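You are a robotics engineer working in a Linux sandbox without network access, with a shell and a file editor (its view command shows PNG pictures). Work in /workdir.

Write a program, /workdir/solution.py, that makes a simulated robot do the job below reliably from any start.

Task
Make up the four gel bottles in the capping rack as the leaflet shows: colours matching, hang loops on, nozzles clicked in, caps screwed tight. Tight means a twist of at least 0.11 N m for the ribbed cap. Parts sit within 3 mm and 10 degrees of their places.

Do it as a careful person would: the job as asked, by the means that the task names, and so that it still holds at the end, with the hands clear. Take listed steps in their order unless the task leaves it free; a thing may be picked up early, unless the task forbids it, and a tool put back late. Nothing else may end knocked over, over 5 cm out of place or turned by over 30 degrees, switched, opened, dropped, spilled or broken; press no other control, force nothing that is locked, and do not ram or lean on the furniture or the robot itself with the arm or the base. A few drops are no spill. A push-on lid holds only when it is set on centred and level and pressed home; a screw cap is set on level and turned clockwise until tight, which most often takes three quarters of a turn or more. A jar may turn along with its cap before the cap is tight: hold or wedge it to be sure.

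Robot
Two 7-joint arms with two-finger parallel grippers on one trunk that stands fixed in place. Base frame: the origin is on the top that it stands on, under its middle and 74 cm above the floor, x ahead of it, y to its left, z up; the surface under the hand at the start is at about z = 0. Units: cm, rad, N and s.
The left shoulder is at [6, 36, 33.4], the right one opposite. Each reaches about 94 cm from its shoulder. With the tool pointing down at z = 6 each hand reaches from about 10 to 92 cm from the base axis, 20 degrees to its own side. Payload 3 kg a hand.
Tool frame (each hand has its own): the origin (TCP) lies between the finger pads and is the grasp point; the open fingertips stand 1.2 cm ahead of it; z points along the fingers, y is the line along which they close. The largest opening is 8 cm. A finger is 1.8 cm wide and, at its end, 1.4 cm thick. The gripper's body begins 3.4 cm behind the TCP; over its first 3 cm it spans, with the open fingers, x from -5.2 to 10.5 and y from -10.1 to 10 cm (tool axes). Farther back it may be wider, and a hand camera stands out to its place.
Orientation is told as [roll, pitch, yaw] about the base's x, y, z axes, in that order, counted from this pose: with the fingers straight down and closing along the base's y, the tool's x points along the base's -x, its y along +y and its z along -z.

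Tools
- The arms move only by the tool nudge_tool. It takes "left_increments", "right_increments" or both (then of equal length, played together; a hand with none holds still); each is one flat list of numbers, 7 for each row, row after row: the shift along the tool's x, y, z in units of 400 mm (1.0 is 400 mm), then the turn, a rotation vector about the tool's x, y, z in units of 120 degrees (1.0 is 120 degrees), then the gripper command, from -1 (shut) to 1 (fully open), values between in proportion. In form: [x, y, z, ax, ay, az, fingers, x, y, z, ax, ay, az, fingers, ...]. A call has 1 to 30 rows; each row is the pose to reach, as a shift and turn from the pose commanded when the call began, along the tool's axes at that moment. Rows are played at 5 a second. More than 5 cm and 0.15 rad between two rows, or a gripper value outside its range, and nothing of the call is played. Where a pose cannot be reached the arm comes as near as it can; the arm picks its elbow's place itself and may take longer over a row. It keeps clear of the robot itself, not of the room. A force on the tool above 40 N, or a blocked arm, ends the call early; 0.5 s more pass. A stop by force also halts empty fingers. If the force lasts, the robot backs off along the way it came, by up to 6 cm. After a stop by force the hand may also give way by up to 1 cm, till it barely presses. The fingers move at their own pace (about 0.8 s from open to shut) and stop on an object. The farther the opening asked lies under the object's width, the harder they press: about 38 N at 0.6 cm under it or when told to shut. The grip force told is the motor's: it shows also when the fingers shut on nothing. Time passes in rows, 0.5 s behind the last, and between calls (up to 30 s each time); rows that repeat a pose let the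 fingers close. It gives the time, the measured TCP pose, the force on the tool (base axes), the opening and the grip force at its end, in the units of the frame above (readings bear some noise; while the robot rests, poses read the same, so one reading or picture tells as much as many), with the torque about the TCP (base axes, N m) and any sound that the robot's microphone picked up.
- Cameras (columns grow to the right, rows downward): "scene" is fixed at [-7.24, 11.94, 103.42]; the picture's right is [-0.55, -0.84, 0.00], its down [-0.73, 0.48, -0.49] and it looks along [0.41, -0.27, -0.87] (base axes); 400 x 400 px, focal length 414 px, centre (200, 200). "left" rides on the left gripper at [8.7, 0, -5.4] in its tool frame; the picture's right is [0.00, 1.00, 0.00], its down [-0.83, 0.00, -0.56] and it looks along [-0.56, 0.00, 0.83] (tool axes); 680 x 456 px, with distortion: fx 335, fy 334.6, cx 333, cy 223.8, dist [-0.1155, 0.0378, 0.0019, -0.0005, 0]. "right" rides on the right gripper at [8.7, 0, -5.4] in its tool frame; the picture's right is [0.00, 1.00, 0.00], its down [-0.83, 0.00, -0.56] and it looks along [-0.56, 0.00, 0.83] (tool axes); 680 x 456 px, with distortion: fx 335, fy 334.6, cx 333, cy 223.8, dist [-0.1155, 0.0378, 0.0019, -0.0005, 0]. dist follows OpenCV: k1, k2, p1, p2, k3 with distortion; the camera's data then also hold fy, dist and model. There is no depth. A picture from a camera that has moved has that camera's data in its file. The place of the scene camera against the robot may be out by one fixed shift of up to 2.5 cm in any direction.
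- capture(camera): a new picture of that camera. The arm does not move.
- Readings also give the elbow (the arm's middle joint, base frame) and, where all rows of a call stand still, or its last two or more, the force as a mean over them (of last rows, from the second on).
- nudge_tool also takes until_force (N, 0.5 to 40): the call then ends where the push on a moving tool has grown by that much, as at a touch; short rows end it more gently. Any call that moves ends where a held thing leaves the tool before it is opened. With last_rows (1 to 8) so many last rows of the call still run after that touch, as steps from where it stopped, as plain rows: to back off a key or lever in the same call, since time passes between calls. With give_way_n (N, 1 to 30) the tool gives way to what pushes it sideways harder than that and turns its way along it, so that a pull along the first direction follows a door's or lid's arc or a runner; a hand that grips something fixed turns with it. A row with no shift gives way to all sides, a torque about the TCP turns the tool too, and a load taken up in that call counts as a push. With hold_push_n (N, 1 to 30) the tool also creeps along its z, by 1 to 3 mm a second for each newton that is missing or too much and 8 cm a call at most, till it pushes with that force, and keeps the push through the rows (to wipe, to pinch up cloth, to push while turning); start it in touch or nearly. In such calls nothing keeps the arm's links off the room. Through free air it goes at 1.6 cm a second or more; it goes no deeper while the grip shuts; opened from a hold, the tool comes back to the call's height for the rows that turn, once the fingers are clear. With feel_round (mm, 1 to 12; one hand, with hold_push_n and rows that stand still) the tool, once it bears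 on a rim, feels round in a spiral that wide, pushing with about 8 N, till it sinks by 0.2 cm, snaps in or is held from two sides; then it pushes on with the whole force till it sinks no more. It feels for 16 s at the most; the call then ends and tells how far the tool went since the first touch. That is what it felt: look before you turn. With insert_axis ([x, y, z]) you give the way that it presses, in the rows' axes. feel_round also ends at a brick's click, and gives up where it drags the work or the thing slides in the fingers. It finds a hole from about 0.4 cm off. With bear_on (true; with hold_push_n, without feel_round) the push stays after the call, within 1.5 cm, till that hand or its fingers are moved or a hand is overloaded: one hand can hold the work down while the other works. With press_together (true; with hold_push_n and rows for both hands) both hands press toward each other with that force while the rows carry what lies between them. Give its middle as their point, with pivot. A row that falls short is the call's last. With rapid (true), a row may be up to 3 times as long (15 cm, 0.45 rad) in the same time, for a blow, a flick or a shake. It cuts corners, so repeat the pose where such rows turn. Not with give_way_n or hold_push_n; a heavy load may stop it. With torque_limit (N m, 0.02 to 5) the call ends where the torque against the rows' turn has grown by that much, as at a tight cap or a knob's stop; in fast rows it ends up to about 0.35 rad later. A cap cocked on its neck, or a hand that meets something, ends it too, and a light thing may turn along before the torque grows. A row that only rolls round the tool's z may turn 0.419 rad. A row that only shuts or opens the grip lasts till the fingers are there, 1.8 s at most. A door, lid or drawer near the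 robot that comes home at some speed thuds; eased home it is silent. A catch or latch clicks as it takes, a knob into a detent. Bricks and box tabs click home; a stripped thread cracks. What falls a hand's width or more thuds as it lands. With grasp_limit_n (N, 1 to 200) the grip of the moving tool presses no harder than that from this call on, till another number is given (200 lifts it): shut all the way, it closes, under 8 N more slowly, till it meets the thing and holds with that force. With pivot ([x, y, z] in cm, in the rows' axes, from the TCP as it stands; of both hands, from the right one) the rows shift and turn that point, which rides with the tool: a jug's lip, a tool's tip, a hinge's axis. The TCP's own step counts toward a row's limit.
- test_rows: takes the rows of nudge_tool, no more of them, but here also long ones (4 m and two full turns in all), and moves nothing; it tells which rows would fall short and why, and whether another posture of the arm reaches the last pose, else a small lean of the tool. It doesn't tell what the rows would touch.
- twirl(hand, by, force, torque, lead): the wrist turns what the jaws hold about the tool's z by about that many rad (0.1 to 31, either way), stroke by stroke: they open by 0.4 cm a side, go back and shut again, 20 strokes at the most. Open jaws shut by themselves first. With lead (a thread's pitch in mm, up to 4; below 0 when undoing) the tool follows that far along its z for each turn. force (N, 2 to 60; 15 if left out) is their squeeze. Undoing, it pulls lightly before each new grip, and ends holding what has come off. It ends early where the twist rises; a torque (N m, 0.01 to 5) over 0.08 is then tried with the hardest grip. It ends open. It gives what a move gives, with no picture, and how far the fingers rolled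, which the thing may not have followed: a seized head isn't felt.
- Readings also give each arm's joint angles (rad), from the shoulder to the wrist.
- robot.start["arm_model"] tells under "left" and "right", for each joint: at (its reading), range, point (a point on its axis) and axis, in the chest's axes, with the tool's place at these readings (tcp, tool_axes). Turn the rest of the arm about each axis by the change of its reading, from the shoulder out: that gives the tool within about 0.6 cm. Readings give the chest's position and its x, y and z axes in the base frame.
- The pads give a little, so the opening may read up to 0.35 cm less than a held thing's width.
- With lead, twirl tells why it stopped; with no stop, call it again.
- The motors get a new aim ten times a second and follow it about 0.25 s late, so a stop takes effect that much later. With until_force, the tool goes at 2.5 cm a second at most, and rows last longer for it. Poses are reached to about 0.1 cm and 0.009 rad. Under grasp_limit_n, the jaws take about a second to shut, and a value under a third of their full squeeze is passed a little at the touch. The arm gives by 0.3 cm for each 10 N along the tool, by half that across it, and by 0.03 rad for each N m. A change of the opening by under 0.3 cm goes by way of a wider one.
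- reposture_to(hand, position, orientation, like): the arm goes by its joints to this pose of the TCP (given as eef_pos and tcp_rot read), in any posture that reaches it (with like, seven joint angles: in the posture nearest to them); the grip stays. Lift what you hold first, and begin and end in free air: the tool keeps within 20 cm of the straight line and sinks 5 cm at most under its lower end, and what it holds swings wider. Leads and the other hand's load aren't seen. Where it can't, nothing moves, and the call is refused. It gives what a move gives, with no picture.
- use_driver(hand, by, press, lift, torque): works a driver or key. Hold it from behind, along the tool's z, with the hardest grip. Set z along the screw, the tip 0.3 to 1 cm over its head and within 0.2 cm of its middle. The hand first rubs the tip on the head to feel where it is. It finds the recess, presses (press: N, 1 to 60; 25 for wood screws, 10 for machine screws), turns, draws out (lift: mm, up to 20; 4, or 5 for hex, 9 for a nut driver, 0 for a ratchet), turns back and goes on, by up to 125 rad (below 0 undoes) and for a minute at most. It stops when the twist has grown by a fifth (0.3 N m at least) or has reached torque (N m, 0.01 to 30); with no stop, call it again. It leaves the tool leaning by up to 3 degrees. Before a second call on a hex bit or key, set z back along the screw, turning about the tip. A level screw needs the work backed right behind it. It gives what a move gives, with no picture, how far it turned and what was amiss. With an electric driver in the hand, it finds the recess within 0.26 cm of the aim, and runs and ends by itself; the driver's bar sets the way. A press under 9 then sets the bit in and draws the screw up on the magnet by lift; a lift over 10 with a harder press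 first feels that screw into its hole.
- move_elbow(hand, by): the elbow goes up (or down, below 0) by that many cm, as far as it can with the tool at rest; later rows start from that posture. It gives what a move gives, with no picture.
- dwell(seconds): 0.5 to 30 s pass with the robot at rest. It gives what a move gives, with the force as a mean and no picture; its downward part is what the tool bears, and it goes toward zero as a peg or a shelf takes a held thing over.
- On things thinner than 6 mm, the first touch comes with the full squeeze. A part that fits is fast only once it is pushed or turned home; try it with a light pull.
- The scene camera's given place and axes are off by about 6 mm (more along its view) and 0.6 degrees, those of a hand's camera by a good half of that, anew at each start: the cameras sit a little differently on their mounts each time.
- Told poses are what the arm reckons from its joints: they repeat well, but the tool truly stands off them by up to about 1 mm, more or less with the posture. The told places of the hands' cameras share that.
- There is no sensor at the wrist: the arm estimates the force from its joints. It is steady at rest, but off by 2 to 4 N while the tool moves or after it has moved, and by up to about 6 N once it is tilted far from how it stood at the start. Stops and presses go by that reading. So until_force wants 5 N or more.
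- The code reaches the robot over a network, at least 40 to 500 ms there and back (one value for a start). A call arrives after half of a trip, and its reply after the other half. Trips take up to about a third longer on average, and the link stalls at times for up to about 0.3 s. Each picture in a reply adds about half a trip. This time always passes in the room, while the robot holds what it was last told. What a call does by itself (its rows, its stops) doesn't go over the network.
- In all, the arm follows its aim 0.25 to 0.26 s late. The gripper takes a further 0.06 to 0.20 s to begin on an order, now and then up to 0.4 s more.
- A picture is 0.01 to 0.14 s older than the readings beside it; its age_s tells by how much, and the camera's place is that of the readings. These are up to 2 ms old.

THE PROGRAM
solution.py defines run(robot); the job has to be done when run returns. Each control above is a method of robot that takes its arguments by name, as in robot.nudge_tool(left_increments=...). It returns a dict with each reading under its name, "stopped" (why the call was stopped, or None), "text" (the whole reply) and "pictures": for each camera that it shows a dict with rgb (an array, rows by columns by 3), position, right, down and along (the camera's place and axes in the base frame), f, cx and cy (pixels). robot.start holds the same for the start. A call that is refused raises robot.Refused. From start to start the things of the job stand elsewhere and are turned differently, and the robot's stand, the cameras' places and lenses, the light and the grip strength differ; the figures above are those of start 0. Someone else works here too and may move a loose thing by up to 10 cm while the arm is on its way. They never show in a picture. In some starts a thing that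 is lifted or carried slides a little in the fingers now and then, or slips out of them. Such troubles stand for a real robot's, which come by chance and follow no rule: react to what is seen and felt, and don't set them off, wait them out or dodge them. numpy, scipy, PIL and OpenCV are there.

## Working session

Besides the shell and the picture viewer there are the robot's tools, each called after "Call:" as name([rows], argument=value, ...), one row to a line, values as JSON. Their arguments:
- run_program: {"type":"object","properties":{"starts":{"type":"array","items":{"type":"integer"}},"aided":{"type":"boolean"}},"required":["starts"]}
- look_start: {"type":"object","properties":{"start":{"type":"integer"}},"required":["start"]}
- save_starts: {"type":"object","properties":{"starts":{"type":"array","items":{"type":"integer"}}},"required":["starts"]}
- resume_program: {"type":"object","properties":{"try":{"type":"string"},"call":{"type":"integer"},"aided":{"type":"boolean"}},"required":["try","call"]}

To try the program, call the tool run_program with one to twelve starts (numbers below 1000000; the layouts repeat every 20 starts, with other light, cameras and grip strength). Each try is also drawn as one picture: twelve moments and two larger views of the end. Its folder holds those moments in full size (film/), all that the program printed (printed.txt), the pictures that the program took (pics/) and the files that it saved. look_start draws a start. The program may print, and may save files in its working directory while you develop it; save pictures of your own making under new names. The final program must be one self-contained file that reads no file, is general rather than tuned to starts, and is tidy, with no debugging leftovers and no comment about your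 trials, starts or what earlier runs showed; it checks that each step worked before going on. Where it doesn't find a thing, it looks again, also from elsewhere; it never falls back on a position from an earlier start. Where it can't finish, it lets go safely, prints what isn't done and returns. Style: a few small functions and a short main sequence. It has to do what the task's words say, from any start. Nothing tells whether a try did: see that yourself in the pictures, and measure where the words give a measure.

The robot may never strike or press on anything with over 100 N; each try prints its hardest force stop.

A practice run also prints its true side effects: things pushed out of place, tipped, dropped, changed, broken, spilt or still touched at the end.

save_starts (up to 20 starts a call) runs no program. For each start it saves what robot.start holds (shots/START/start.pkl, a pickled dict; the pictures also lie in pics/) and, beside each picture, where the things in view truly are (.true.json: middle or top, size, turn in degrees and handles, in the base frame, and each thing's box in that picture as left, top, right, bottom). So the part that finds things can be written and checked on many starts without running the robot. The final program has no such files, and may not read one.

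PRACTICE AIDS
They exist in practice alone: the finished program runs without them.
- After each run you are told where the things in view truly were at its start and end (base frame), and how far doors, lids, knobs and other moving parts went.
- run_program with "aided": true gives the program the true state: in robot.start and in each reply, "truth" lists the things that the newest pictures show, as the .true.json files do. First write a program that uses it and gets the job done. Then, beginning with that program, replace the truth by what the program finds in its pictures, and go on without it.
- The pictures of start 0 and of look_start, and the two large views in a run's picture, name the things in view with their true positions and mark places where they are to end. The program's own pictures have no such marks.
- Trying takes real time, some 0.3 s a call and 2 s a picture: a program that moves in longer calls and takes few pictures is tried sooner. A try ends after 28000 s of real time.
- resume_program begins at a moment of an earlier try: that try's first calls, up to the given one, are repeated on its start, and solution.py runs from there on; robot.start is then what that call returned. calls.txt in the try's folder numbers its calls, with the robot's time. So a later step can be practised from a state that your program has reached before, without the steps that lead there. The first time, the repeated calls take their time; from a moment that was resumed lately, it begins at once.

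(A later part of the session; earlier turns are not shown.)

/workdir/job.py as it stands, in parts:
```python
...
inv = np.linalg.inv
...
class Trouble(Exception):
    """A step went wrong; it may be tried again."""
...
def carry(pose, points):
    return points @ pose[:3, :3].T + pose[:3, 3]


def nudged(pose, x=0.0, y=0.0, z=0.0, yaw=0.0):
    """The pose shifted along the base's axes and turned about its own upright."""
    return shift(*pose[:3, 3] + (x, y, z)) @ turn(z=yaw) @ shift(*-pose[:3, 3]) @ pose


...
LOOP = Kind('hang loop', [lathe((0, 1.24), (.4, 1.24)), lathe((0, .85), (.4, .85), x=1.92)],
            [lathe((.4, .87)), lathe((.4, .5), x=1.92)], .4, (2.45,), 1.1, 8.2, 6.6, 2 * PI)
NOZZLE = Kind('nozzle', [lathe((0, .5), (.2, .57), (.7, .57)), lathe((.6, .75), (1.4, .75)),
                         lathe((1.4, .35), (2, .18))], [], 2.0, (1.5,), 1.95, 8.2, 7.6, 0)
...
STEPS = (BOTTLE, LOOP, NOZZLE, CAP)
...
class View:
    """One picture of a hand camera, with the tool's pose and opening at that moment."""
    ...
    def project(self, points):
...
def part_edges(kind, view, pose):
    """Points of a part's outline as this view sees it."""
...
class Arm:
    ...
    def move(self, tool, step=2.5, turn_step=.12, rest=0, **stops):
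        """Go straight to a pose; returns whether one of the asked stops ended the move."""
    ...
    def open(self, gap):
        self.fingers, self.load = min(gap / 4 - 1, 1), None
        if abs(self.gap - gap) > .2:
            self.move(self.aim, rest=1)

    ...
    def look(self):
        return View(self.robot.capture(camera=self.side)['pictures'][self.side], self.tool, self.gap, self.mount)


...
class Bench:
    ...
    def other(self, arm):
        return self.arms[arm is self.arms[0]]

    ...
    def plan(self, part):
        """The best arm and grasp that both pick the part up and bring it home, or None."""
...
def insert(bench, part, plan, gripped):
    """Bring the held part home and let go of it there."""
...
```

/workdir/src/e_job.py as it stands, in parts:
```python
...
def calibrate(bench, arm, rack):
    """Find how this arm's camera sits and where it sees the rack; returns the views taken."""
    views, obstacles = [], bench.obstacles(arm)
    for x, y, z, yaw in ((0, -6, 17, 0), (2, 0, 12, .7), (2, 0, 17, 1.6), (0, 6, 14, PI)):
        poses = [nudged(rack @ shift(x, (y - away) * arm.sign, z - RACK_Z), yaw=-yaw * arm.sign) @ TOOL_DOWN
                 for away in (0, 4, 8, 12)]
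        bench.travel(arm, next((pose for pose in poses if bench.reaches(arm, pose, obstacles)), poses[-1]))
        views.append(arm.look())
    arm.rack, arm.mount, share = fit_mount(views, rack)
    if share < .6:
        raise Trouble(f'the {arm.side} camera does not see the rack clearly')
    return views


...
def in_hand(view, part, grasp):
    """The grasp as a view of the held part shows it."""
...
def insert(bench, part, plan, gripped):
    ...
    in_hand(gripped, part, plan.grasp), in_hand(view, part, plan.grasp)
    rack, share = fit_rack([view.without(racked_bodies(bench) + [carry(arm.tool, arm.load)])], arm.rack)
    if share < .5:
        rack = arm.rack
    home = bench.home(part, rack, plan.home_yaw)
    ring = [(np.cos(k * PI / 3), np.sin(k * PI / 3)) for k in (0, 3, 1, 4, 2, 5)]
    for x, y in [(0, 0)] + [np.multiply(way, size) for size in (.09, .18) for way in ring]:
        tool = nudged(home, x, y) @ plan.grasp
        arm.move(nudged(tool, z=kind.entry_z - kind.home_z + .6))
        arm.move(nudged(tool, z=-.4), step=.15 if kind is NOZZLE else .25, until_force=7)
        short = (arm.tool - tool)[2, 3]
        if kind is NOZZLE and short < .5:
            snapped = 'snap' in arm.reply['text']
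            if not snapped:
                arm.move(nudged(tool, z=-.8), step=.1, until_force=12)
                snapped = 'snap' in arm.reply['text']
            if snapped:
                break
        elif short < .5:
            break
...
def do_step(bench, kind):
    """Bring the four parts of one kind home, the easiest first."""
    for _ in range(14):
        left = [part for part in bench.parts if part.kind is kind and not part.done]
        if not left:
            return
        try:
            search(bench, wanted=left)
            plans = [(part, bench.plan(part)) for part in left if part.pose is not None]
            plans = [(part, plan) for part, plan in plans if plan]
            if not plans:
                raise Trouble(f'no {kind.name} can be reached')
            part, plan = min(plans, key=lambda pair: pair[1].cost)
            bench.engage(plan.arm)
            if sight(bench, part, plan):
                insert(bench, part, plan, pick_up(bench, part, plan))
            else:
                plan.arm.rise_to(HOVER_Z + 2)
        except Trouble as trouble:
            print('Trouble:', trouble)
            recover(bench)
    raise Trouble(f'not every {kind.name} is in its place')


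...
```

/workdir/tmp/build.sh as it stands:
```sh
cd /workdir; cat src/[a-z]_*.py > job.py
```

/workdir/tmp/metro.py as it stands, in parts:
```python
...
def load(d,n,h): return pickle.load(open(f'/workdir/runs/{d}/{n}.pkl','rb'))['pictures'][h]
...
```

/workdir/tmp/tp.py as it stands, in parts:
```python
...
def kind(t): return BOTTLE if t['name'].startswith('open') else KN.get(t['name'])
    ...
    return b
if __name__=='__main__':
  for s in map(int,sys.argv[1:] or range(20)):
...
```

```bash
cd /workdir; cut -c1-215 runs/019_start6/log.txt | grep -v "^spot\|capture\|^plan" | awk '/sight.*hang loop/{f=1} f' | sed -n 1,110p | sed 's/STOP stopped in row \([0-9]*\) (.... *hand): the force on the tool changed.*/STOP \1/; s/rot\[[^]]*\]//'
```

```text
sight (0.2s): === pink hang loop True
  #129 t166.9 nudge_ l [35.37, -17.08, 3.81]  F[-0.7, -0.6, 1.4] gap 3.54   
  #130 t168.1 nudge_ l [35.46, -17.13, 2.43]  F[-0.7, -0.7, 1.5] gap 3.54 {'until_force': 8}  
  #131 t169.4 nudge_ l [35.45, -17.14, 2.41]  F[-1.0, -0.5, 1.3] gap 2.38 {'grasp_limit_n': 24}  
  #133 t171.1 nudge_ l [35.44, -17.09, 13.09]  F[-0.1, -0.4, 1.0] gap 2.38   
  #134 t172.9 repost l [30.34, 0.11, 13.14]  F[0.1, -0.7, -0.2] gap 2.38   
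in_hand (0.0s): pink hang loop [-1.32  1.03 -0.08] share 0.46 pose [ 35.43 -17.13   1.29] yaw 0.5 zz 1.000 | true hang loop [29.7, -17.1, 1.6] yaw 0.0 [4.0, 2.4, 0.4]
in_hand (0.0s): pink hang loop [ 0.45 -0.63  0.04] share 0.58 pose [30.32  0.12 12.02] yaw -0.1 zz 1.000 | true hang loop [31.1, 0.0, 12.4] yaw -2.0 [4.0, 2.4, 0.4]
fit_rack (0.0s): [30.34  3.44  3.21] yaw -0.1 zz 1.000 d[0.03 0.03 0.01] share 0.91
  #136 t174.0 nudge_ l [30.38, 0.14, 9.93]  F[1.4, -0.4, 0.6] gap 2.38   
  #137 t176.8 nudge_ l [30.32, 0.11, 7.78]  F[1.3, 0.4, 0.5] gap 2.38 {'until_force': 7} STOP 11
  #138 t177.5 nudge_ l [30.32, 0.11, 7.78]  F[1.5, 0.3, 0.3] gap 2.38   
  #139 t178.7 nudge_ l [30.31, 0.12, 7.77]  F[1.3, 0.4, -0.2] gap 3.57   
  #140 t179.8 nudge_ l [30.32, 0.18, 13.99]  F[-1.9, -0.4, -0.3] gap 3.57   
insert (0.1s): === pink hang loop at [30.34  0.14  6.61] yaw -0.1 zz 1.000 | true hang loop [31.1, 0.0, 6.8] yaw -2.0 [4.0, 2.4, 0.4]
  #142 t182.1 repost l [28.8, -17.16, 13.98]  F[2.1, -0.5, 0.4] gap 3.57   
refine (0.0s): hang loop [ 28.92 -17.09   1.4 ] yaw 0.2 zz 1.000 share 0.71 | true hang loop [29.7, -17.1, 1.6] yaw 0.0 [4.0, 2.4, 0.4]
  #144 t183.6 nudge_ l [28.87, -17.09, 4.14]  F[1.8, -0.1, 0.8] gap 3.57   
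refine (0.0s): hang loop [ 28.86 -17.06   1.38] yaw -0.0 zz 1.000 share 0.77 | true hang loop [29.7, -17.1, 1.6] yaw 0.0 [4.0, 2.4, 0.4]
sight (0.2s): === purple hang loop True
  #146 t184.5 nudge_ l [28.86, -17.09, 3.82]  F[1.8, -1.2, 1.4] gap 3.57   
  #147 t185.7 nudge_ l [28.86, -17.1, 2.51]  F[0.4, -1.7, 1.5] gap 3.57 {'until_force': 8}  
  #148 t187.2 nudge_ l [28.86, -17.09, 2.52]  F[1.0, -2.0, 0.9] gap 2.35 {'grasp_limit_n': 24}  
  #150 t188.9 nudge_ l [28.79, -17.01, 13.11]  F[1.9, -1.0, -0.1] gap 2.35   
  #151 t190.2 repost l [30.29, -6.42, 13.12]  F[2.1, -0.6, 0.4] gap 2.35   
in_hand (0.0s): purple hang loop [ 0.12 -0.36  0.05] share 0.54 pose [ 28.87 -17.09   1.38] yaw -0.0 zz 1.000 | true hang loop [30.7, -24.1, 1.6] yaw 0.0 [4.0, 2.4, 0.4]
in_hand (0.0s): purple hang loop [ 0.23 -0.43  0.06] share 0.53 pose [30.3  -6.42 11.98] yaw -0.0 zz 1.000 | true hang loop [31.2, -6.5, 12.3] yaw -4.0 [4.0, 2.4, 0.4]
fit_rack (0.0s): [30.36  3.4   3.28] yaw -0.1 zz 1.000 d[ 0.05 -0.01  0.08] share 0.91
  #153 t191.4 nudge_ l [30.34, -6.49, 10.02]  F[1.9, 2.3, -0.7] gap 2.35   
  #154 t193.2 nudge_ l [30.34, -6.55, 9.1]  F[1.0, 1.3, 2.0] gap 2.35 {'until_force': 7} STOP 6
  #155 t194.0 nudge_ l [30.47, -6.53, 10.1]  F[1.1, 0.1, -1.3] gap 2.35   
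  #156 t195.9 nudge_ l [30.42, -6.5, 9.01]  F[1.0, 0.3, 2.5] gap 2.35 {'until_force': 7} STOP 7
  #157 t196.7 nudge_ l [30.2, -6.49, 9.98]  F[0.9, 0.2, 1.0] gap 2.35   
  #158 t198.1 nudge_ l [30.23, -6.52, 9.39]  F[0.8, 0.8, 1.1] gap 2.35 {'until_force': 7} STOP 4
  #159 t198.8 nudge_ l [30.41, -6.43, 10.12]  F[1.6, 0.8, 1.2] gap 2.35   
  #160 t200.8 nudge_ l [30.47, -6.44, 8.98]  F[0.3, -1.0, 2.6] gap 2.35 {'until_force': 7} STOP 7
  #161 t201.6 nudge_ l [30.26, -6.59, 9.98]  F[2.7, -0.2, 0.5] gap 2.31   
  #162 t203.9 nudge_ l [30.34, -6.59, 8.65]  F[1.4, -0.6, -0.1] gap 2.35 {'until_force': 7} STOP 9
  #163 t204.7 nudge_ l [30.25, -6.38, 10.0]  F[1.4, 0.2, 0.6] gap 2.35   
  #164 t207.1 nudge_ l [30.4, -6.49, 8.6]  F[2.1, 0.0, -2.0] gap 2.35 {'until_force': 7} STOP 9
  #165 t207.9 nudge_ l [30.4, -6.59, 9.99]  F[1.6, -0.8, -0.3] gap 2.35   
  #166 t209.6 nudge_ l [30.4, -6.59, 9.0]  F[2.0, 1.2, 0.8] gap 2.31 {'until_force': 7} STOP 6
  #167 t210.4 nudge_ l [30.52, -6.46, 10.04]  F[1.2, 0.0, -0.8] gap 2.31   
  #168 t212.3 nudge_ l [30.53, -6.53, 9.04]  F[-0.6, 0.3, 0.4] gap 2.31 {'until_force': 7} STOP 7
  #169 t213.1 nudge_ l [30.16, -6.52, 9.99]  F[0.2, 0.8, -0.3] gap 2.31   
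  #170 t214.7 nudge_ l [30.21, -6.56, 9.36]  F[0.3, 1.0, -0.3] gap 2.31 {'until_force': 7} STOP 5
  #171 t215.5 nudge_ l [30.41, -6.36, 10.03]  F[0.3, -1.7, 0.1] gap 2.31   
  #172 t217.4 nudge_ l [30.47, -6.42, 9.13]  F[0.2, -0.2, 0.3] gap 2.31 {'until_force': 7} STOP 7
  #173 t218.2 nudge_ l [30.24, -6.65, 10.05]  F[1.8, -0.6, 0.2] gap 2.31   
  #174 t220.0 nudge_ l [30.3, -6.64, 9.19]  F[1.8, 1.9, 3.4] gap 2.31 {'until_force': 7} STOP 6
  #175 t220.7 nudge_ l [30.24, -6.29, 10.01]  F[1.0, 0.5, 1.4] gap 2.31   
  #176 t222.5 nudge_ l [30.32, -6.39, 9.19]  F[0.2, -1.1, -0.2] gap 2.31 {'until_force': 7} STOP 6
  #177 t223.2 nudge_ l [30.46, -6.68, 10.02]  F[0.7, -0.9, -0.6] gap 2.31   
  #178 t225.1 nudge_ l [30.48, -6.64, 9.17]  F[0.8, 0.7, 2.1] gap 2.31 {'until_force': 7} STOP 6
Trouble: the purple hang loop does not go home
  #179 t226.2 nudge_ l [30.48, -6.64, 9.16]  F[1.0, 0.6, 1.0] gap 3.43   
  #180 t227.2 nudge_ l [30.46, -6.61, 13.99]  F[1.6, 1.8, 0.0] gap 3.43   
  #181 t229.4 repost l [43.27, 3.5, 31.68]  F[2.5, -0.4, -1.2] gap 3.43   
  #183 t231.8 repost l [43.26, 28.41, 31.69]  F[1.5, 1.1, 2.2] gap 3.43   
  #185 t235.8 repost l [29.79, -24.18, 14.08]  F[2.0, -0.2, -0.6] gap 3.43   
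refine (0.0s): hang loop [ 29.89 -24.07   1.4 ] yaw 0.0 zz 1.000 share 0.77 | true hang loop [30.7, -24.1, 1.6] yaw 0.0 [4.0, 2.4, 0.4]
  #187 t237.3 nudge_ l [29.92, -24.04, 4.1]  F[1.0, 0.3, 0.4] gap 3.54   
refine (0.0s): hang loop [ 29.86 -24.07   1.37] yaw 0.0 zz 1.000 share 0.80 | true hang loop [30.7, -24.1, 1.6] yaw 0.0 [4.0, 2.4, 0.4]
sight (0.2s): === green hang loop True
  #189 t238.2 nudge_ l [29.92, -24.04, 3.76]  F[0.3, -0.7, 0.2] gap 3.54   
  #190 t239.4 nudge_ l [29.88, -24.03, 2.58]  F[1.9, 0.4, 1.6] gap 3.54 {'until_force': 8}  
  #191 t241.0 nudge_ l [29.86, -24.04, 2.59]  F[2.1, 0.0, 1.6] gap 2.31 {'grasp_limit_n': 24}  
  #193 t242.8 nudge_ l [29.91, -24.0, 13.21]  F[1.9, -0.1, 1.1] gap 2.31   
  #194 t245.5 repost l [30.41, 13.35, 13.23]  F[1.1, -0.4, 1.8] gap 2.31   
in_hand (0.0s): green hang loop [-0.2  -0.17  0.17] share 0.51 pose [ 29.86 -24.04   1.37] yaw 0.0 zz 1.000 | true hang loop [37.2, -24.1, 1.6] yaw 0.0 [4.0, 2.4, 0.4]
in_hand (0.0s): green hang loop [ 0.55 -0.33  0.18] share 0.48 pose [30.41 13.35 12.01] yaw 0.0 zz 1.000 | true hang loop [31.2, 13.3, 11.9] yaw 0.0 [4.0, 2.4, 0.4]
fit_rack (0.0s): [30.25  3.41  3.2 ] yaw -0.2 zz 1.000 d[-0.06 -0.    0.  ] share 0.91
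  #196 t246.7 nudge_ l [30.34, 13.36, 10.04]  F[1.4, 1.2, 2.9] gap 2.31   
  #197 t249.3 nudge_ l [30.33, 13.36, 8.06]  F[0.8, 1.6, 1.2] gap 2.31 {'until_force': 7} STOP 10
  #198 t250.1 nudge_ l [30.33, 13.37, 8.06]  F[1.1, 1.4, 0.7] gap 2.31   
  #199 t251.2 nudge_ l [30.32, 13.37, 8.05]  F[1.0, 1.2, 0.2] gap 3.6   
  #200 t252.4 nudge_ l [30.34, 13.38, 13.99]  F[1.1, 0.1, 0.3] gap 3.6   
insert (0.1s): === green hang loop at [30.27 13.31  6.6 ] yaw -0.2 zz 1.000 | true hang loop [31.2, 13.3, 6.8] yaw 0.0 [4.0, 2.4, 0.4]
  #202 t255.8 repost l [36.33, -24.16, 14.03]  F[-0.3, 0.2, 1.3] gap 3.6   
refine (0.0s): hang loop [ 36.38 -24.09   1.4 ] yaw -0.1 zz 1.000 share 0.77 | true hang loop [37.2, -24.1, 1.6] yaw 0.0 [4.0, 2.4, 0.4]
  #204 t257.4 nudge_ l [36.42, -24.1, 4.18]  F[3.3, -0.4, 1.9] gap 3.6   
refine (0.0s): hang loop [ 36.38 -24.11   1.43] yaw 0.0 zz 1.000 share 0.83 | true hang loop [37.2, -24.1, 1.6] yaw 0.0 [4.0, 2.4, 0.4]
sight (0.2s): === yellow hang loop True
  #206 t258.3 nudge_ l [36.48, -24.08, 3.77]  F[2.1, -0.7, 1.6] gap 3.6   
  #207 t259.5 nudge_ l [36.41, -24.03, 2.62]  F[0.2, 0.3, 1.2] gap 3.6 {'until_force': 8}  
  #208 t261.1 nudge_ l [36.42, -24.04, 2.64]  F[-0.1, 0.0, 1.1] gap 2.31 {'grasp_limit_n': 24}  
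  #210 t262.7 nudge_ l [36.38, -24.03, 13.18]  F[0.9, -1.2, 0.8] gap 2.31   
  #211 t265.4 repost l [30.4, 6.71, 13.23]  F[-0.2, -0.4, 1.8] gap 2.31   
in_hand (0.0s): yellow hang loop [-0.75  0.44  0.02] share 0.50 pose [ 36.38 -24.04   1.43] yaw 0.0 zz 1.000 | true hang loop [35.5, -1.5, 1.2] yaw 67.0 [4.0, 2.4, 0.4]
in_hand (0.0s): yellow hang loop [0.13 0.05 0.03] share 0.71 pose [30.36  6.71 12.02] yaw 0.0 zz 1.000 | true hang loop [31.2, 6.7, 12.0] yaw 0.0 [4.0, 2.4, 0.4]
fit_rack (0.0s): [30.29  3.47  3.17] yaw -0.2 zz 1.000 d[-0.02  0.06 -0.03] share 0.92
  #213 t266.5 nudge_ l [30.39, 6.77, 10.01]  F[0.6, -0.9, 1.3] gap 2.31   
  #214 t269.1 nudge_ l [30.42, 6.77, 7.99]  F[1.9, 1.3, 1.7] gap 2.31 {'until_force': 7} STOP 10
  #215 t269.9 nudge_ l [30.41, 6.77, 7.99]  F[2.1, 1.2, 0.6] gap 2.31   
  #216 t271.2 nudge_ l [30.41, 6.78, 7.99]  F[2.3, 0.8, 0.1] gap 3.6   
  #217 t272.5 nudge_ l [30.4, 6.81, 14.0]  F[1.3, 1.2, -0.9] gap 3.6   
insert (0.1s): === yellow hang loop at [30.3   6.77  6.57] yaw -0.2 zz 1.000 | true hang loop [31.2, 6.7, 6.8] yaw 0.0 [4.0, 2.4, 0.4]
Trouble: no hang loop can be reached
  #219 t274.4 nudge_ l [30.41, 6.81, 13.98]  F[1.4, 1.1, -1.2] gap 4.69   
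Trouble: no hang loop can be reached
  #220 t276.1 nudge_ l [30.41, 6.81, 13.98]  F[1.0, 0.8, -1.3] gap 5.81   
Trouble: no hang loop can be reached
  #221 t277.7 nudge_ l [30.41, 6.81, 13.98]  F[1.0, 0.7, -1.1] gap 6.9   
Trouble: no hang loop can be reached
  #222 t279.6 nudge_ l [30.41, 6.81, 13.98]  F[1.0, 0.9, -1.2] gap 7.99   
Trouble: no hang loop can be reached
Trouble: no hang loop can be reached
Trouble: no hang loop can be reached
Trouble: no hang loop can be reached
Trouble: no hang loop can be reached
```

```bash
cd /workdir/tmp; cat > ov.py <<'E'
import sys,pickle; sys.path.insert(0,'/workdir')
from job import *
np.set_printoptions(precision=2,suppress=True,linewidth=200)
KIND={k.name:k for k in STEPS}
def mkview(d):
    v=View(d['pic'],d['tool'],d['gap'],d['mount']); return v
def store(run): return pickle.load(open(f'/workdir/runs/{run}/store.pkl','rb'))
def crop(v,centre,half=70,scale=3,draw=(),label='',gain=None):
    c=v.project(np.array(centre)); x0,y0=int(c[0]-half),int(c[1]-half)
    M=np.array([[scale,0,-x0*scale+(scale-1)/2],[0,scale,-y0*scale+(scale-1)/2]],float)
    im=v.image if gain is None else np.clip(v.image*gain,0,255)
    im=cv2.warpAffine(im.astype(np.uint8)[:,:,::-1].copy(),M,(2*half*scale,2*half*scale),flags=cv2.INTER_CUBIC)
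    for pts,col in draw:
        for p in v.project(pts):
            cv2.circle(im,tuple(np.round((M@np.r_[p,1])*4).astype(int)),3,col,-1,cv2.LINE_AA,2)
    cv2.putText(im,label,(3,14),0,.45,(255,255,0),1)
    return im
def grid(ims,n,name):
    h,w=ims[0].shape[:2]; ims=ims+[np.zeros_like(ims[0])]*(-len(ims)%n)
    cv2.imwrite(name,np.vstack([np.hstack(ims[i:i+n]) for i in range(0,len(ims),n)]))
if __name__=='__main__':
    ims=[]
    for name,n,d in store(sys.argv[1]):
        if name=='in_hand' and sys.argv[2] in d['kind']:
            v=mkview(d['view']); k=KIND[d['kind']]; pose=v.tool@inv(d['grasp'])
            ims.append(crop(v,carry(pose,np.vstack(k.solids).mean(0)),int(sys.argv[3]),int(sys.argv[4]),[(carry(pose,part_edges(k,v,pose)[0])[::2],(0,0,255))],f'{n} {d["colour"]}'))
    grid(ims,4,'a.png')
E
python3 ov.py 019_start6 loop 90 2
```

```text
(no output)
```

View /workdir/tmp/a.png

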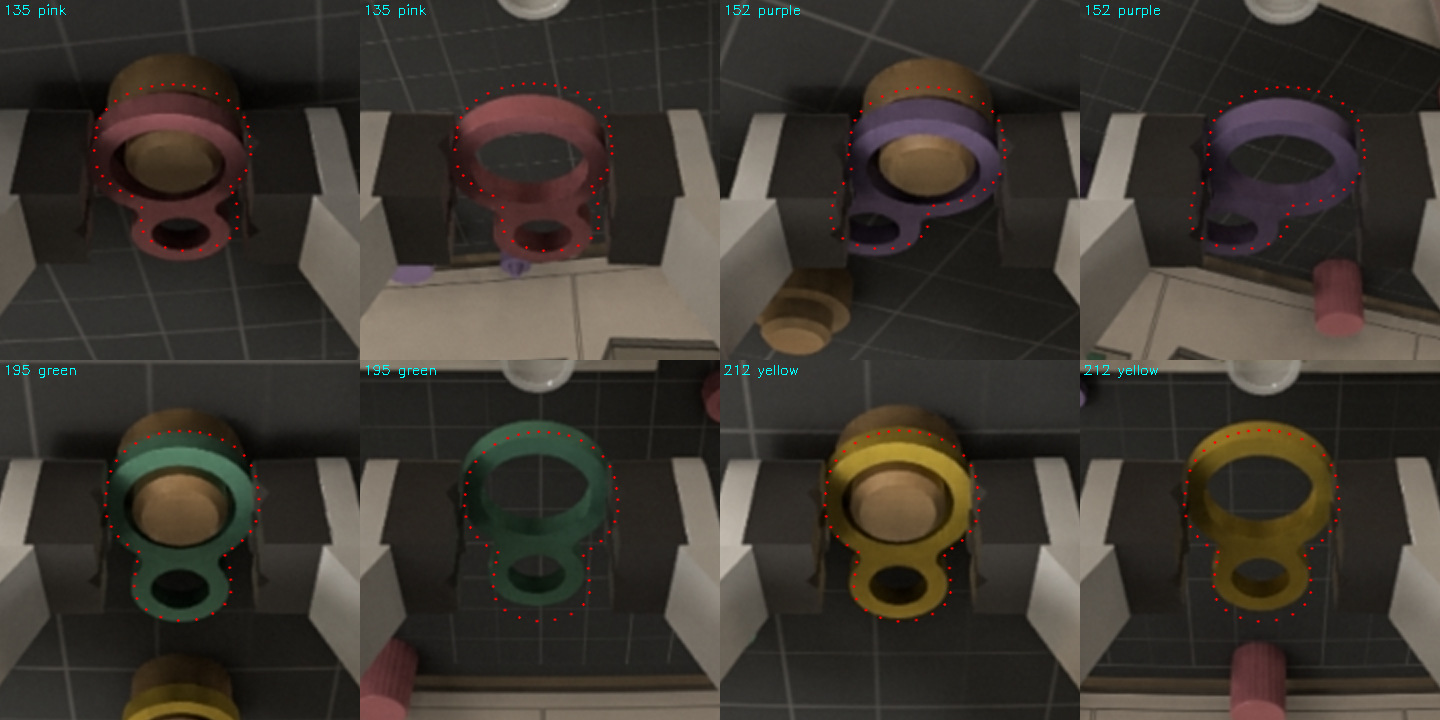

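```bash
cd /workdir; python3 - <<'E'
p='src/e_job.py'; s=open(p).read()
s=s.replace('''        arm.move(nudged(tool, z=kind.entry_z - kind.home_z + .6))
''','''        arm.move(nudged(tool, z=kind.entry_z - kind.home_z + .8))
        in_hand(arm.look(), part, plan.grasp)
''')
s=s.replace('''        if kind is NOZZLE and short < .5:''','''        if kind is LOOP and .4 < short < 1.05:
            arm.move(nudged(tool, z=-.6), step=.15, until_force=15)
            short = (arm.tool - tool)[2, 3]
        if kind is NOZZLE and short < .5:''')
s=s.replace('''            if not plans:
                raise Trouble(f'no {kind.name} can be reached')''','''            if not plans:
                return''')
s=s.replace("if part.kind is kind and not part.done]\n        if not left:","if part.kind is kind and not part.done and\n                all(other.done for other in bench.parts[:bench.parts.index(part)] if other.colour == part.colour)]\n        if not left:")
s=s.replace("    raise Trouble(f'not every {kind.name} is in its place')\n","")
s=s.replace("    arm.look()\n\n\ndef tighten","    in_hand(arm.look(), part, inv(part.pose) @ arm.tool)\n\n\ndef tighten")
s=s.replace("for _ in range(14):","for _ in range(7):")
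open(p,'w').write(s)
E
sh tmp/build.sh
```

```text
(no output)
```

Call:
run_program(starts=[3,4,8,9,14,6], aided=true)

```text
start 3: the program ran to its end; ended at 855 s after 462 calls; force stops 0; side effects: none; picture: runs/020_start3/film.png
truly, at the start (base frame, cm): open mint bottle middle [37.1, 28.3, 4.0], turned -122.0 degrees; hang loop middle [30.7, -24.1, 1.6], turned 0.0 degrees; open lemon bottle middle [48.3, 9.9, 4.0], turned 141.0 degrees; hang loop middle [37.2, -24.1, 1.6], turned 0.0 degrees; open rose bottle middle [48.4, 23.6, 4.0], turned -142.0 degrees; hang loop middle [36.2, -17.1, 1.6], turned 0.0 degrees; open lavender bottle middle [22.5, 24.0, 4.0], turned -48.0 degrees; hang loop middle [29.7, -17.1, 1.6], turned 0.0 degrees; dropper nozzle middle [45.4, 35.8, 1.6], turned 50.0 degrees; ribbed cap middle [43.6, -16.5, 2.1], turned -46.0 degrees; dropper nozzle middle [39.8, 32.9, 1.6], turned 154.0 degrees; ribbed cap middle [49.4, -25.9, 2.1], turned -80.0 degrees; dropper nozzle middle [36.6, 6.8, 1.6], turned -7.0 degrees; ribbed cap middle [32.8, -33.7, 2.1], turned 69.0 degrees; dropper nozzle middle [19.6, 18.6, 1.6], turned 20.0 degrees; ribbed cap middle [20.7, -20.8, 2.1], turned -144.0 degrees
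truly, at the end (base frame, cm): open mint bottle middle [30.4, 13.3, 4.8], turned -95.0 degrees; hang loop middle [31.1, 13.3, 6.8], turned -4.0 degrees; open lemon bottle middle [30.4, 6.7, 4.8], turned 85.0 degrees; hang loop middle [31.1, 6.7, 6.8], turned -3.0 degrees; open rose bottle middle [30.4, 0.1, 4.8], turned 87.0 degrees; hang loop middle [31.1, 0.1, 6.8], turned -3.0 degrees; open lavender bottle middle [30.4, -6.5, 4.8], turned 86.0 degrees; hang loop middle [31.1, -6.5, 6.8], turned -4.0 degrees; ribbed cap middle [30.4, 13.3, 8.4], turned 120.0 degrees; ribbed cap middle [30.4, 6.7, 8.4], turned 83.0 degrees; dropper nozzle middle [30.7, 0.1, 8.8], turned -31.0 degrees; ribbed cap middle [32.8, -33.7, 2.1], turned 69.0 degrees; ribbed cap middle [30.4, -6.5, 8.4], turned 20.0 degrees
Trouble: the pink nozzle does not go home
Not done: pink nozzle, pink cap

start 4: the program ran to its end; ended at 609 s after 359 calls; force stops 0; side effects: none; picture: runs/020_start4/film.png
truly, at the start (base frame, cm): open mint bottle middle [20.1, -9.8, 4.0], turned -84.0 degrees; hang loop middle [30.7, -34.1, 1.6], turned 0.0 degrees; open lemon bottle middle [22.0, -2.3, 4.0], turned -63.0 degrees; hang loop middle [37.2, -34.1, 1.6], turned 0.0 degrees; open rose bottle middle [45.3, -9.7, 4.0], turned 61.0 degrees; hang loop middle [36.2, -27.1, 1.6], turned 0.0 degrees; open lavender bottle middle [36.4, 11.7, 4.0], turned -64.0 degrees; hang loop middle [29.7, -27.1, 1.6], turned 0.0 degrees; dropper nozzle middle [50.6, -23.9, 1.6], turned -53.0 degrees; ribbed cap middle [47.2, -17.1, 2.1], turned 96.0 degrees; ribbed cap middle [28.0, -38.7, 2.1], turned -105.0 degrees; dropper nozzle middle [40.7, -1.2, 1.6], turned 70.0 degrees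; ribbed cap middle [41.9, 3.0, 2.1], turned -138.0 degrees; dropper nozzle middle [48.7, 17.3, 1.6], turned 94.0 degrees; ribbed cap middle [24.5, -34.2, 2.1], turned 124.0 degrees; bottling leaflet middle [64.6, -6.0, 13.3], turned -90.0 degrees
truly, at the end (base frame, cm): open mint bottle middle [30.4, 3.3, 4.8], turned -96.0 degrees; hang loop middle [31.1, 3.2, 6.8], turned -8.0 degrees; open lemon bottle middle [30.4, -3.3, 4.8], turned -92.0 degrees; hang loop middle [31.1, -3.4, 6.8], turned -2.0 degrees; open rose bottle middle [30.4, -9.9, 4.8], turned -93.0 degrees; hang loop middle [31.1, -9.9, 6.8], turned -3.0 degrees; open lavender bottle middle [30.4, -16.4, 4.8], turned -90.0 degrees; hang loop middle [31.1, -16.4, 6.8], turned -2.0 degrees; ribbed cap middle [30.4, 3.3, 8.4], turned -96.0 degrees; ribbed cap middle [30.4, -3.3, 8.4], turned -31.0 degrees; ribbed cap middle [30.4, -9.9, 8.4], turned -32.0 degrees; dropper nozzle middle [30.4, -16.4, 8.6], turned 97.0 degrees; ribbed cap middle [24.5, -34.2, 2.1], turned 124.0 degrees
Trouble: the left arm refused a move: it found no way there; nothing moved
Trouble: the left arm refused a move: it found no way there; nothing moved
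Trouble: the left arm refused a move: it found no way there; nothing moved
Trouble: the left arm refused a move: it found no way there; nothing moved
Not done: purple cap

start 8: the program ran to its end; ended at 719 s after 420 calls; force stops 0; side effects: none; picture: runs/020_start8/film.png
truly, at the start (base frame, cm): open mint bottle middle [47.8, -5.5, 4.0], turned -71.0 degrees; hang loop middle [30.7, -34.1, 1.6], turned 0.0 degrees; open lemon bottle middle [50.3, 4.2, 4.0], turned 143.0 degrees; hang loop middle [37.2, -34.1, 1.6], turned 0.0 degrees; open rose bottle middle [23.9, 15.0, 4.0], turned -27.0 degrees; hang loop middle [36.2, -27.1, 1.6], turned 0.0 degrees; open lavender bottle middle [19.0, -0.4, 4.0], turned 45.0 degrees; hang loop middle [29.7, -27.1, 1.6], turned 0.0 degrees; dropper nozzle middle [34.2, 27.0, 1.6], turned -26.0 degrees; ribbed cap middle [38.3, -7.1, 2.1], turned -23.0 degrees; dropper nozzle middle [25.6, 22.6, 1.6], turned -120.0 degrees; ribbed cap middle [24.8, -29.1, 2.1], turned -147.0 degrees; dropper nozzle middle [31.8, 22.9, 1.6], turned -5.0 degrees; ribbed cap middle [30.7, -43.4, 2.1], turned -162.0 degrees; dropper nozzle middle [23.0, -11.2, 1.6], turned 33.0 degrees; ribbed cap middle [49.3, -27.3, 2.1], turned -108.0 degrees
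truly, at the end (base frame, cm): open mint bottle middle [30.4, 3.3, 4.8], turned -89.0 degrees; hang loop middle [31.2, 3.2, 7.7], turned 0.0 degrees; open lemon bottle middle [30.5, -3.4, 4.8], turned -90.0 degrees; hang loop middle [31.2, -3.4, 6.8], turned -2.0 degrees; open rose bottle middle [30.4, -9.9, 4.8], turned -89.0 degrees; hang loop middle [31.2, -10.0, 6.8], turned -2.0 degrees; open lavender bottle middle [30.4, -16.6, 4.8], turned 88.0 degrees; hang loop middle [35.2, -16.4, 0.8], turned 95.0 degrees; dropper nozzle middle [34.2, 27.0, 1.6], turned -26.0 degrees; ribbed cap middle [38.3, -7.1, 2.1], turned -23.0 degrees; dropper nozzle middle [30.5, -3.3, 8.6], turned 45.0 degrees; ribbed cap middle [24.8, -29.1, 2.1], turned -147.0 degrees; dropper nozzle middle [30.4, -9.9, 8.6], turned 163.0 degrees; ribbed cap middle [30.7, -43.4, 2.1], turned -162.0 degrees; dropper nozzle middle [23.0, -11.2, 1.6], turned 33.0 degrees; ribbed cap middle [49.3, -27.3, 2.1], turned -108.0 degrees
Trouble: the purple hang loop does not go home
Trouble: the green hang loop does not go home
Trouble: stopped in row 5 (right hand): the held thing left the tool; the commanded pose is now the measured one
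Trouble: stopped in row 5 (right hand): the held thing left the tool; the commanded pose is now the measured one
Trouble: the left arm refused a move: it found no way there; nothing moved
Trouble: the left arm refused a move: it found no way there; nothing moved
Trouble: the left arm refused a move: it found no way there; nothing moved
Trouble: the left arm refused a move: it found no way there; nothing moved
Trouble: the left arm refused a move: it found no way there; nothing moved
Trouble: the left arm refused a move: it found no way there; nothing moved
Trouble: the left arm refused a move: it found no way there; nothing moved
Not done: green hang loop, purple hang loop, green nozzle, purple nozzle, green cap, yellow cap, pink cap, purple cap

start 9: the program ran to its end; ended at 795 s after 482 calls; force stops 0; side effects: none; picture: runs/020_start9/film.png
truly, at the start (base frame, cm): open mint bottle middle [20.6, 21.4, 4.0], turned 104.0 degrees; hang loop middle [30.7, -34.1, 1.6], turned 0.0 degrees; open lemon bottle middle [27.1, 17.2, 4.0], turned -83.0 degrees; hang loop middle [37.2, -34.1, 1.6], turned 0.0 degrees; open rose bottle middle [21.6, -0.3, 4.0], turned -10.0 degrees; hang loop middle [36.2, -27.1, 1.6], turned 0.0 degrees; open lavender bottle middle [44.8, 23.9, 4.0], turned -142.0 degrees; hang loop middle [29.7, -27.1, 1.6], turned 0.0 degrees; dropper nozzle middle [31.7, 18.4, 1.6], turned 18.0 degrees; ribbed cap middle [45.0, -38.9, 2.1], turned 73.0 degrees; dropper nozzle middle [50.5, 14.0, 1.6], turned -164.0 degrees; ribbed cap middle [24.2, -35.9, 2.1], turned 137.0 degrees; dropper nozzle middle [19.3, 14.0, 1.6], turned 135.0 degrees; ribbed cap middle [49.3, -21.2, 2.1], turned 41.0 degrees; dropper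 nozzle middle [47.2, 7.7, 1.6], turned 141.0 degrees; ribbed cap middle [37.7, -39.0, 2.1], turned 116.0 degrees
truly, at the end (base frame, cm): open mint bottle middle [30.4, 3.3, 4.8], turned 90.0 degrees; hang loop middle [38.8, -3.0, 0.8], turned -90.0 degrees; open lemon bottle middle [30.4, -3.3, 4.8], turned -92.0 degrees; hang loop middle [31.1, -3.4, 6.8], turned -8.0 degrees; open rose bottle middle [30.4, -9.9, 4.8], turned 87.0 degrees; hang loop middle [31.2, -10.0, 6.8], turned -3.0 degrees; open lavender bottle middle [30.4, -16.5, 4.8], turned 87.0 degrees; hang loop middle [31.1, -16.6, 6.8], turned -2.0 degrees; dropper nozzle middle [31.7, 18.4, 1.6], turned 18.0 degrees; ribbed cap middle [45.0, -38.9, 2.1], turned 73.0 degrees; ribbed cap middle [30.4, -3.3, 8.4], turned 141.0 degrees; ribbed cap middle [30.4, -9.9, 8.4], turned 30.0 degrees; ribbed cap middle [30.4, -16.5, 8.4], turned 104.0 degrees
Trouble: the green hang loop does not go home
Not done: green hang loop, green nozzle, green cap

start 14: the program ran to its end; ended at 838 s after 434 calls; force stops 0; side effects: none; picture: runs/020_start14/film.png
truly, at the start (base frame, cm): open mint bottle middle [48.0, 5.4, 4.0], turned -44.0 degrees; hang loop middle [30.7, -24.1, 1.6], turned 0.0 degrees; open lemon bottle middle [50.6, 24.8, 4.0], turned 32.0 degrees; hang loop middle [37.2, -24.1, 1.6], turned 0.0 degrees; open rose bottle middle [29.2, 38.7, 4.0], turned -92.0 degrees; hang loop middle [36.2, -17.1, 1.6], turned 0.0 degrees; open lavender bottle middle [20.9, 7.7, 4.0], turned -168.0 degrees; hang loop middle [29.7, -17.1, 1.6], turned 0.0 degrees; ribbed cap middle [50.6, -4.3, 2.1], turned 133.0 degrees; dropper nozzle middle [45.5, -10.5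, 1.6], turned -9.0 degrees; ribbed cap middle [40.3, -28.6, 2.1], turned -154.0 degrees; dropper nozzle middle [47.1, -14.2, 1.6], turned -30.0 degrees; ribbed cap middle [33.5, -30.2, 2.1], turned -57.0 degrees; dropper nozzle middle [48.5, 12.5, 1.6], turned 86.0 degrees; ribbed cap middle [47.9, 18.8, 2.1], turned -63.0 degrees; bottling leaflet middle [64.7, 0.0, 13.3], turned -89.0 degrees
truly, at the end (base frame, cm): open mint bottle middle [30.4, 13.3, 4.8], turned -90.0 degrees; hang loop middle [31.2, 13.0, 7.8], turned -3.0 degrees; open lemon bottle middle [30.4, 6.7, 4.8], turned 85.0 degrees; hang loop middle [31.1, 6.6, 6.8], turned -6.0 degrees; open rose bottle middle [30.4, 0.1, 4.8], turned -96.0 degrees; hang loop middle [31.2, 0.0, 6.8], turned -7.0 degrees; open lavender bottle middle [30.4, -6.5, 4.8], turned -93.0 degrees; hang loop middle [31.2, -6.6, 6.8], turned -11.0 degrees; dropper nozzle middle [19.2, 12.4, 1.6], turned -76.0 degrees; ribbed cap middle [50.6, -4.3, 2.1], turned 133.0 degrees; dropper nozzle middle [30.4, 6.7, 8.6], turned 66.0 degrees; ribbed cap middle [30.4, 6.7, 8.4], turned 10.0 degrees; ribbed cap middle [30.4, 0.1, 8.4], turned 109.0 degrees; dropper nozzle middle [30.4, -6.5, 8.6], turned -98.0 degrees; ribbed cap middle [30.4, -6.5, 8.4], turned 106.0 degrees
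Trouble: the green hang loop does not go home
Not done: green hang loop, green nozzle, green cap

start 6: the program ran to its end; ended at 684 s after 431 calls; force stops 0; side effects: none; picture: runs/020_start6/film.png
truly, at the start (base frame, cm): hang loop middle [30.7, -24.1, 1.6], turned 0.0 degrees; open lemon bottle middle [23.5, 20.6, 4.0], turned -79.0 degrees; hang loop middle [37.2, -24.1, 1.6], turned 0.0 degrees; open rose bottle middle [40.4, 27.9, 4.0], turned -165.0 degrees; hang loop middle [36.2, -17.1, 1.6], turned 0.0 degrees; open lavender bottle middle [27.7, 38.9, 4.0], turned -108.0 degrees; hang loop middle [29.7, -17.1, 1.6], turned 0.0 degrees; dropper nozzle middle [39.2, -27.4, 1.6], turned -163.0 degrees; ribbed cap middle [23.7, -28.5, 2.1], turned -119.0 degrees; dropper nozzle middle [46.4, 21.7, 1.6], turned -67.0 degrees; ribbed cap middle [23.4, -10.5, 2.1], turned -149.0 degrees; dropper nozzle middle [35.9, 19.7, 1.6], turned 121.0 degrees; ribbed cap middle [51.2, 6.4, 2.1], turned -27.0 degrees; dropper nozzle middle [51.8, -4.1, 1.6], turned 44.0 degrees; ribbed cap middle [48.9, -8.5, 2.1], turned 45.0 degrees; bottling leaflet middle [63.9, 3.4, 13.3], turned -90.0 degrees
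truly, at the end (base frame, cm): open mint bottle middle [30.4, 13.3, 4.8], turned -90.0 degrees; hang loop middle [37.4, 12.9, 0.8], turned 95.0 degrees; open lemon bottle middle [30.4, 6.7, 4.8], turned -93.0 degrees; hang loop middle [31.1, 6.6, 6.8], turned -3.0 degrees; open rose bottle middle [30.5, 0.0, 4.8], turned -90.0 degrees; hang loop middle [36.2, -17.1, 1.6], turned 0.0 degrees; open lavender bottle middle [30.4, -6.5, 4.8], turned 87.0 degrees; hang loop middle [31.1, -6.6, 6.8], turned -4.0 degrees; dropper nozzle middle [39.2, -27.4, 1.6], turned -163.0 degrees; ribbed cap middle [23.7, -28.5, 2.1], turned -119.0 degrees; ribbed cap middle [30.4, 6.7, 8.4], turned 21.0 degrees; dropper nozzle middle [35.9, 19.7, 1.6], turned 121.0 degrees; ribbed cap middle [51.2, 6.4, 2.1], turned -27.0 degrees; ribbed cap middle [30.4, -6.5, 8.4], turned -146.0 degrees
Trouble: the pink bottle does not go home
Trouble: the green hang loop does not go home
Not done: pink bottle, green hang loop, pink hang loop, green nozzle, pink nozzle, green cap, pink cap
```

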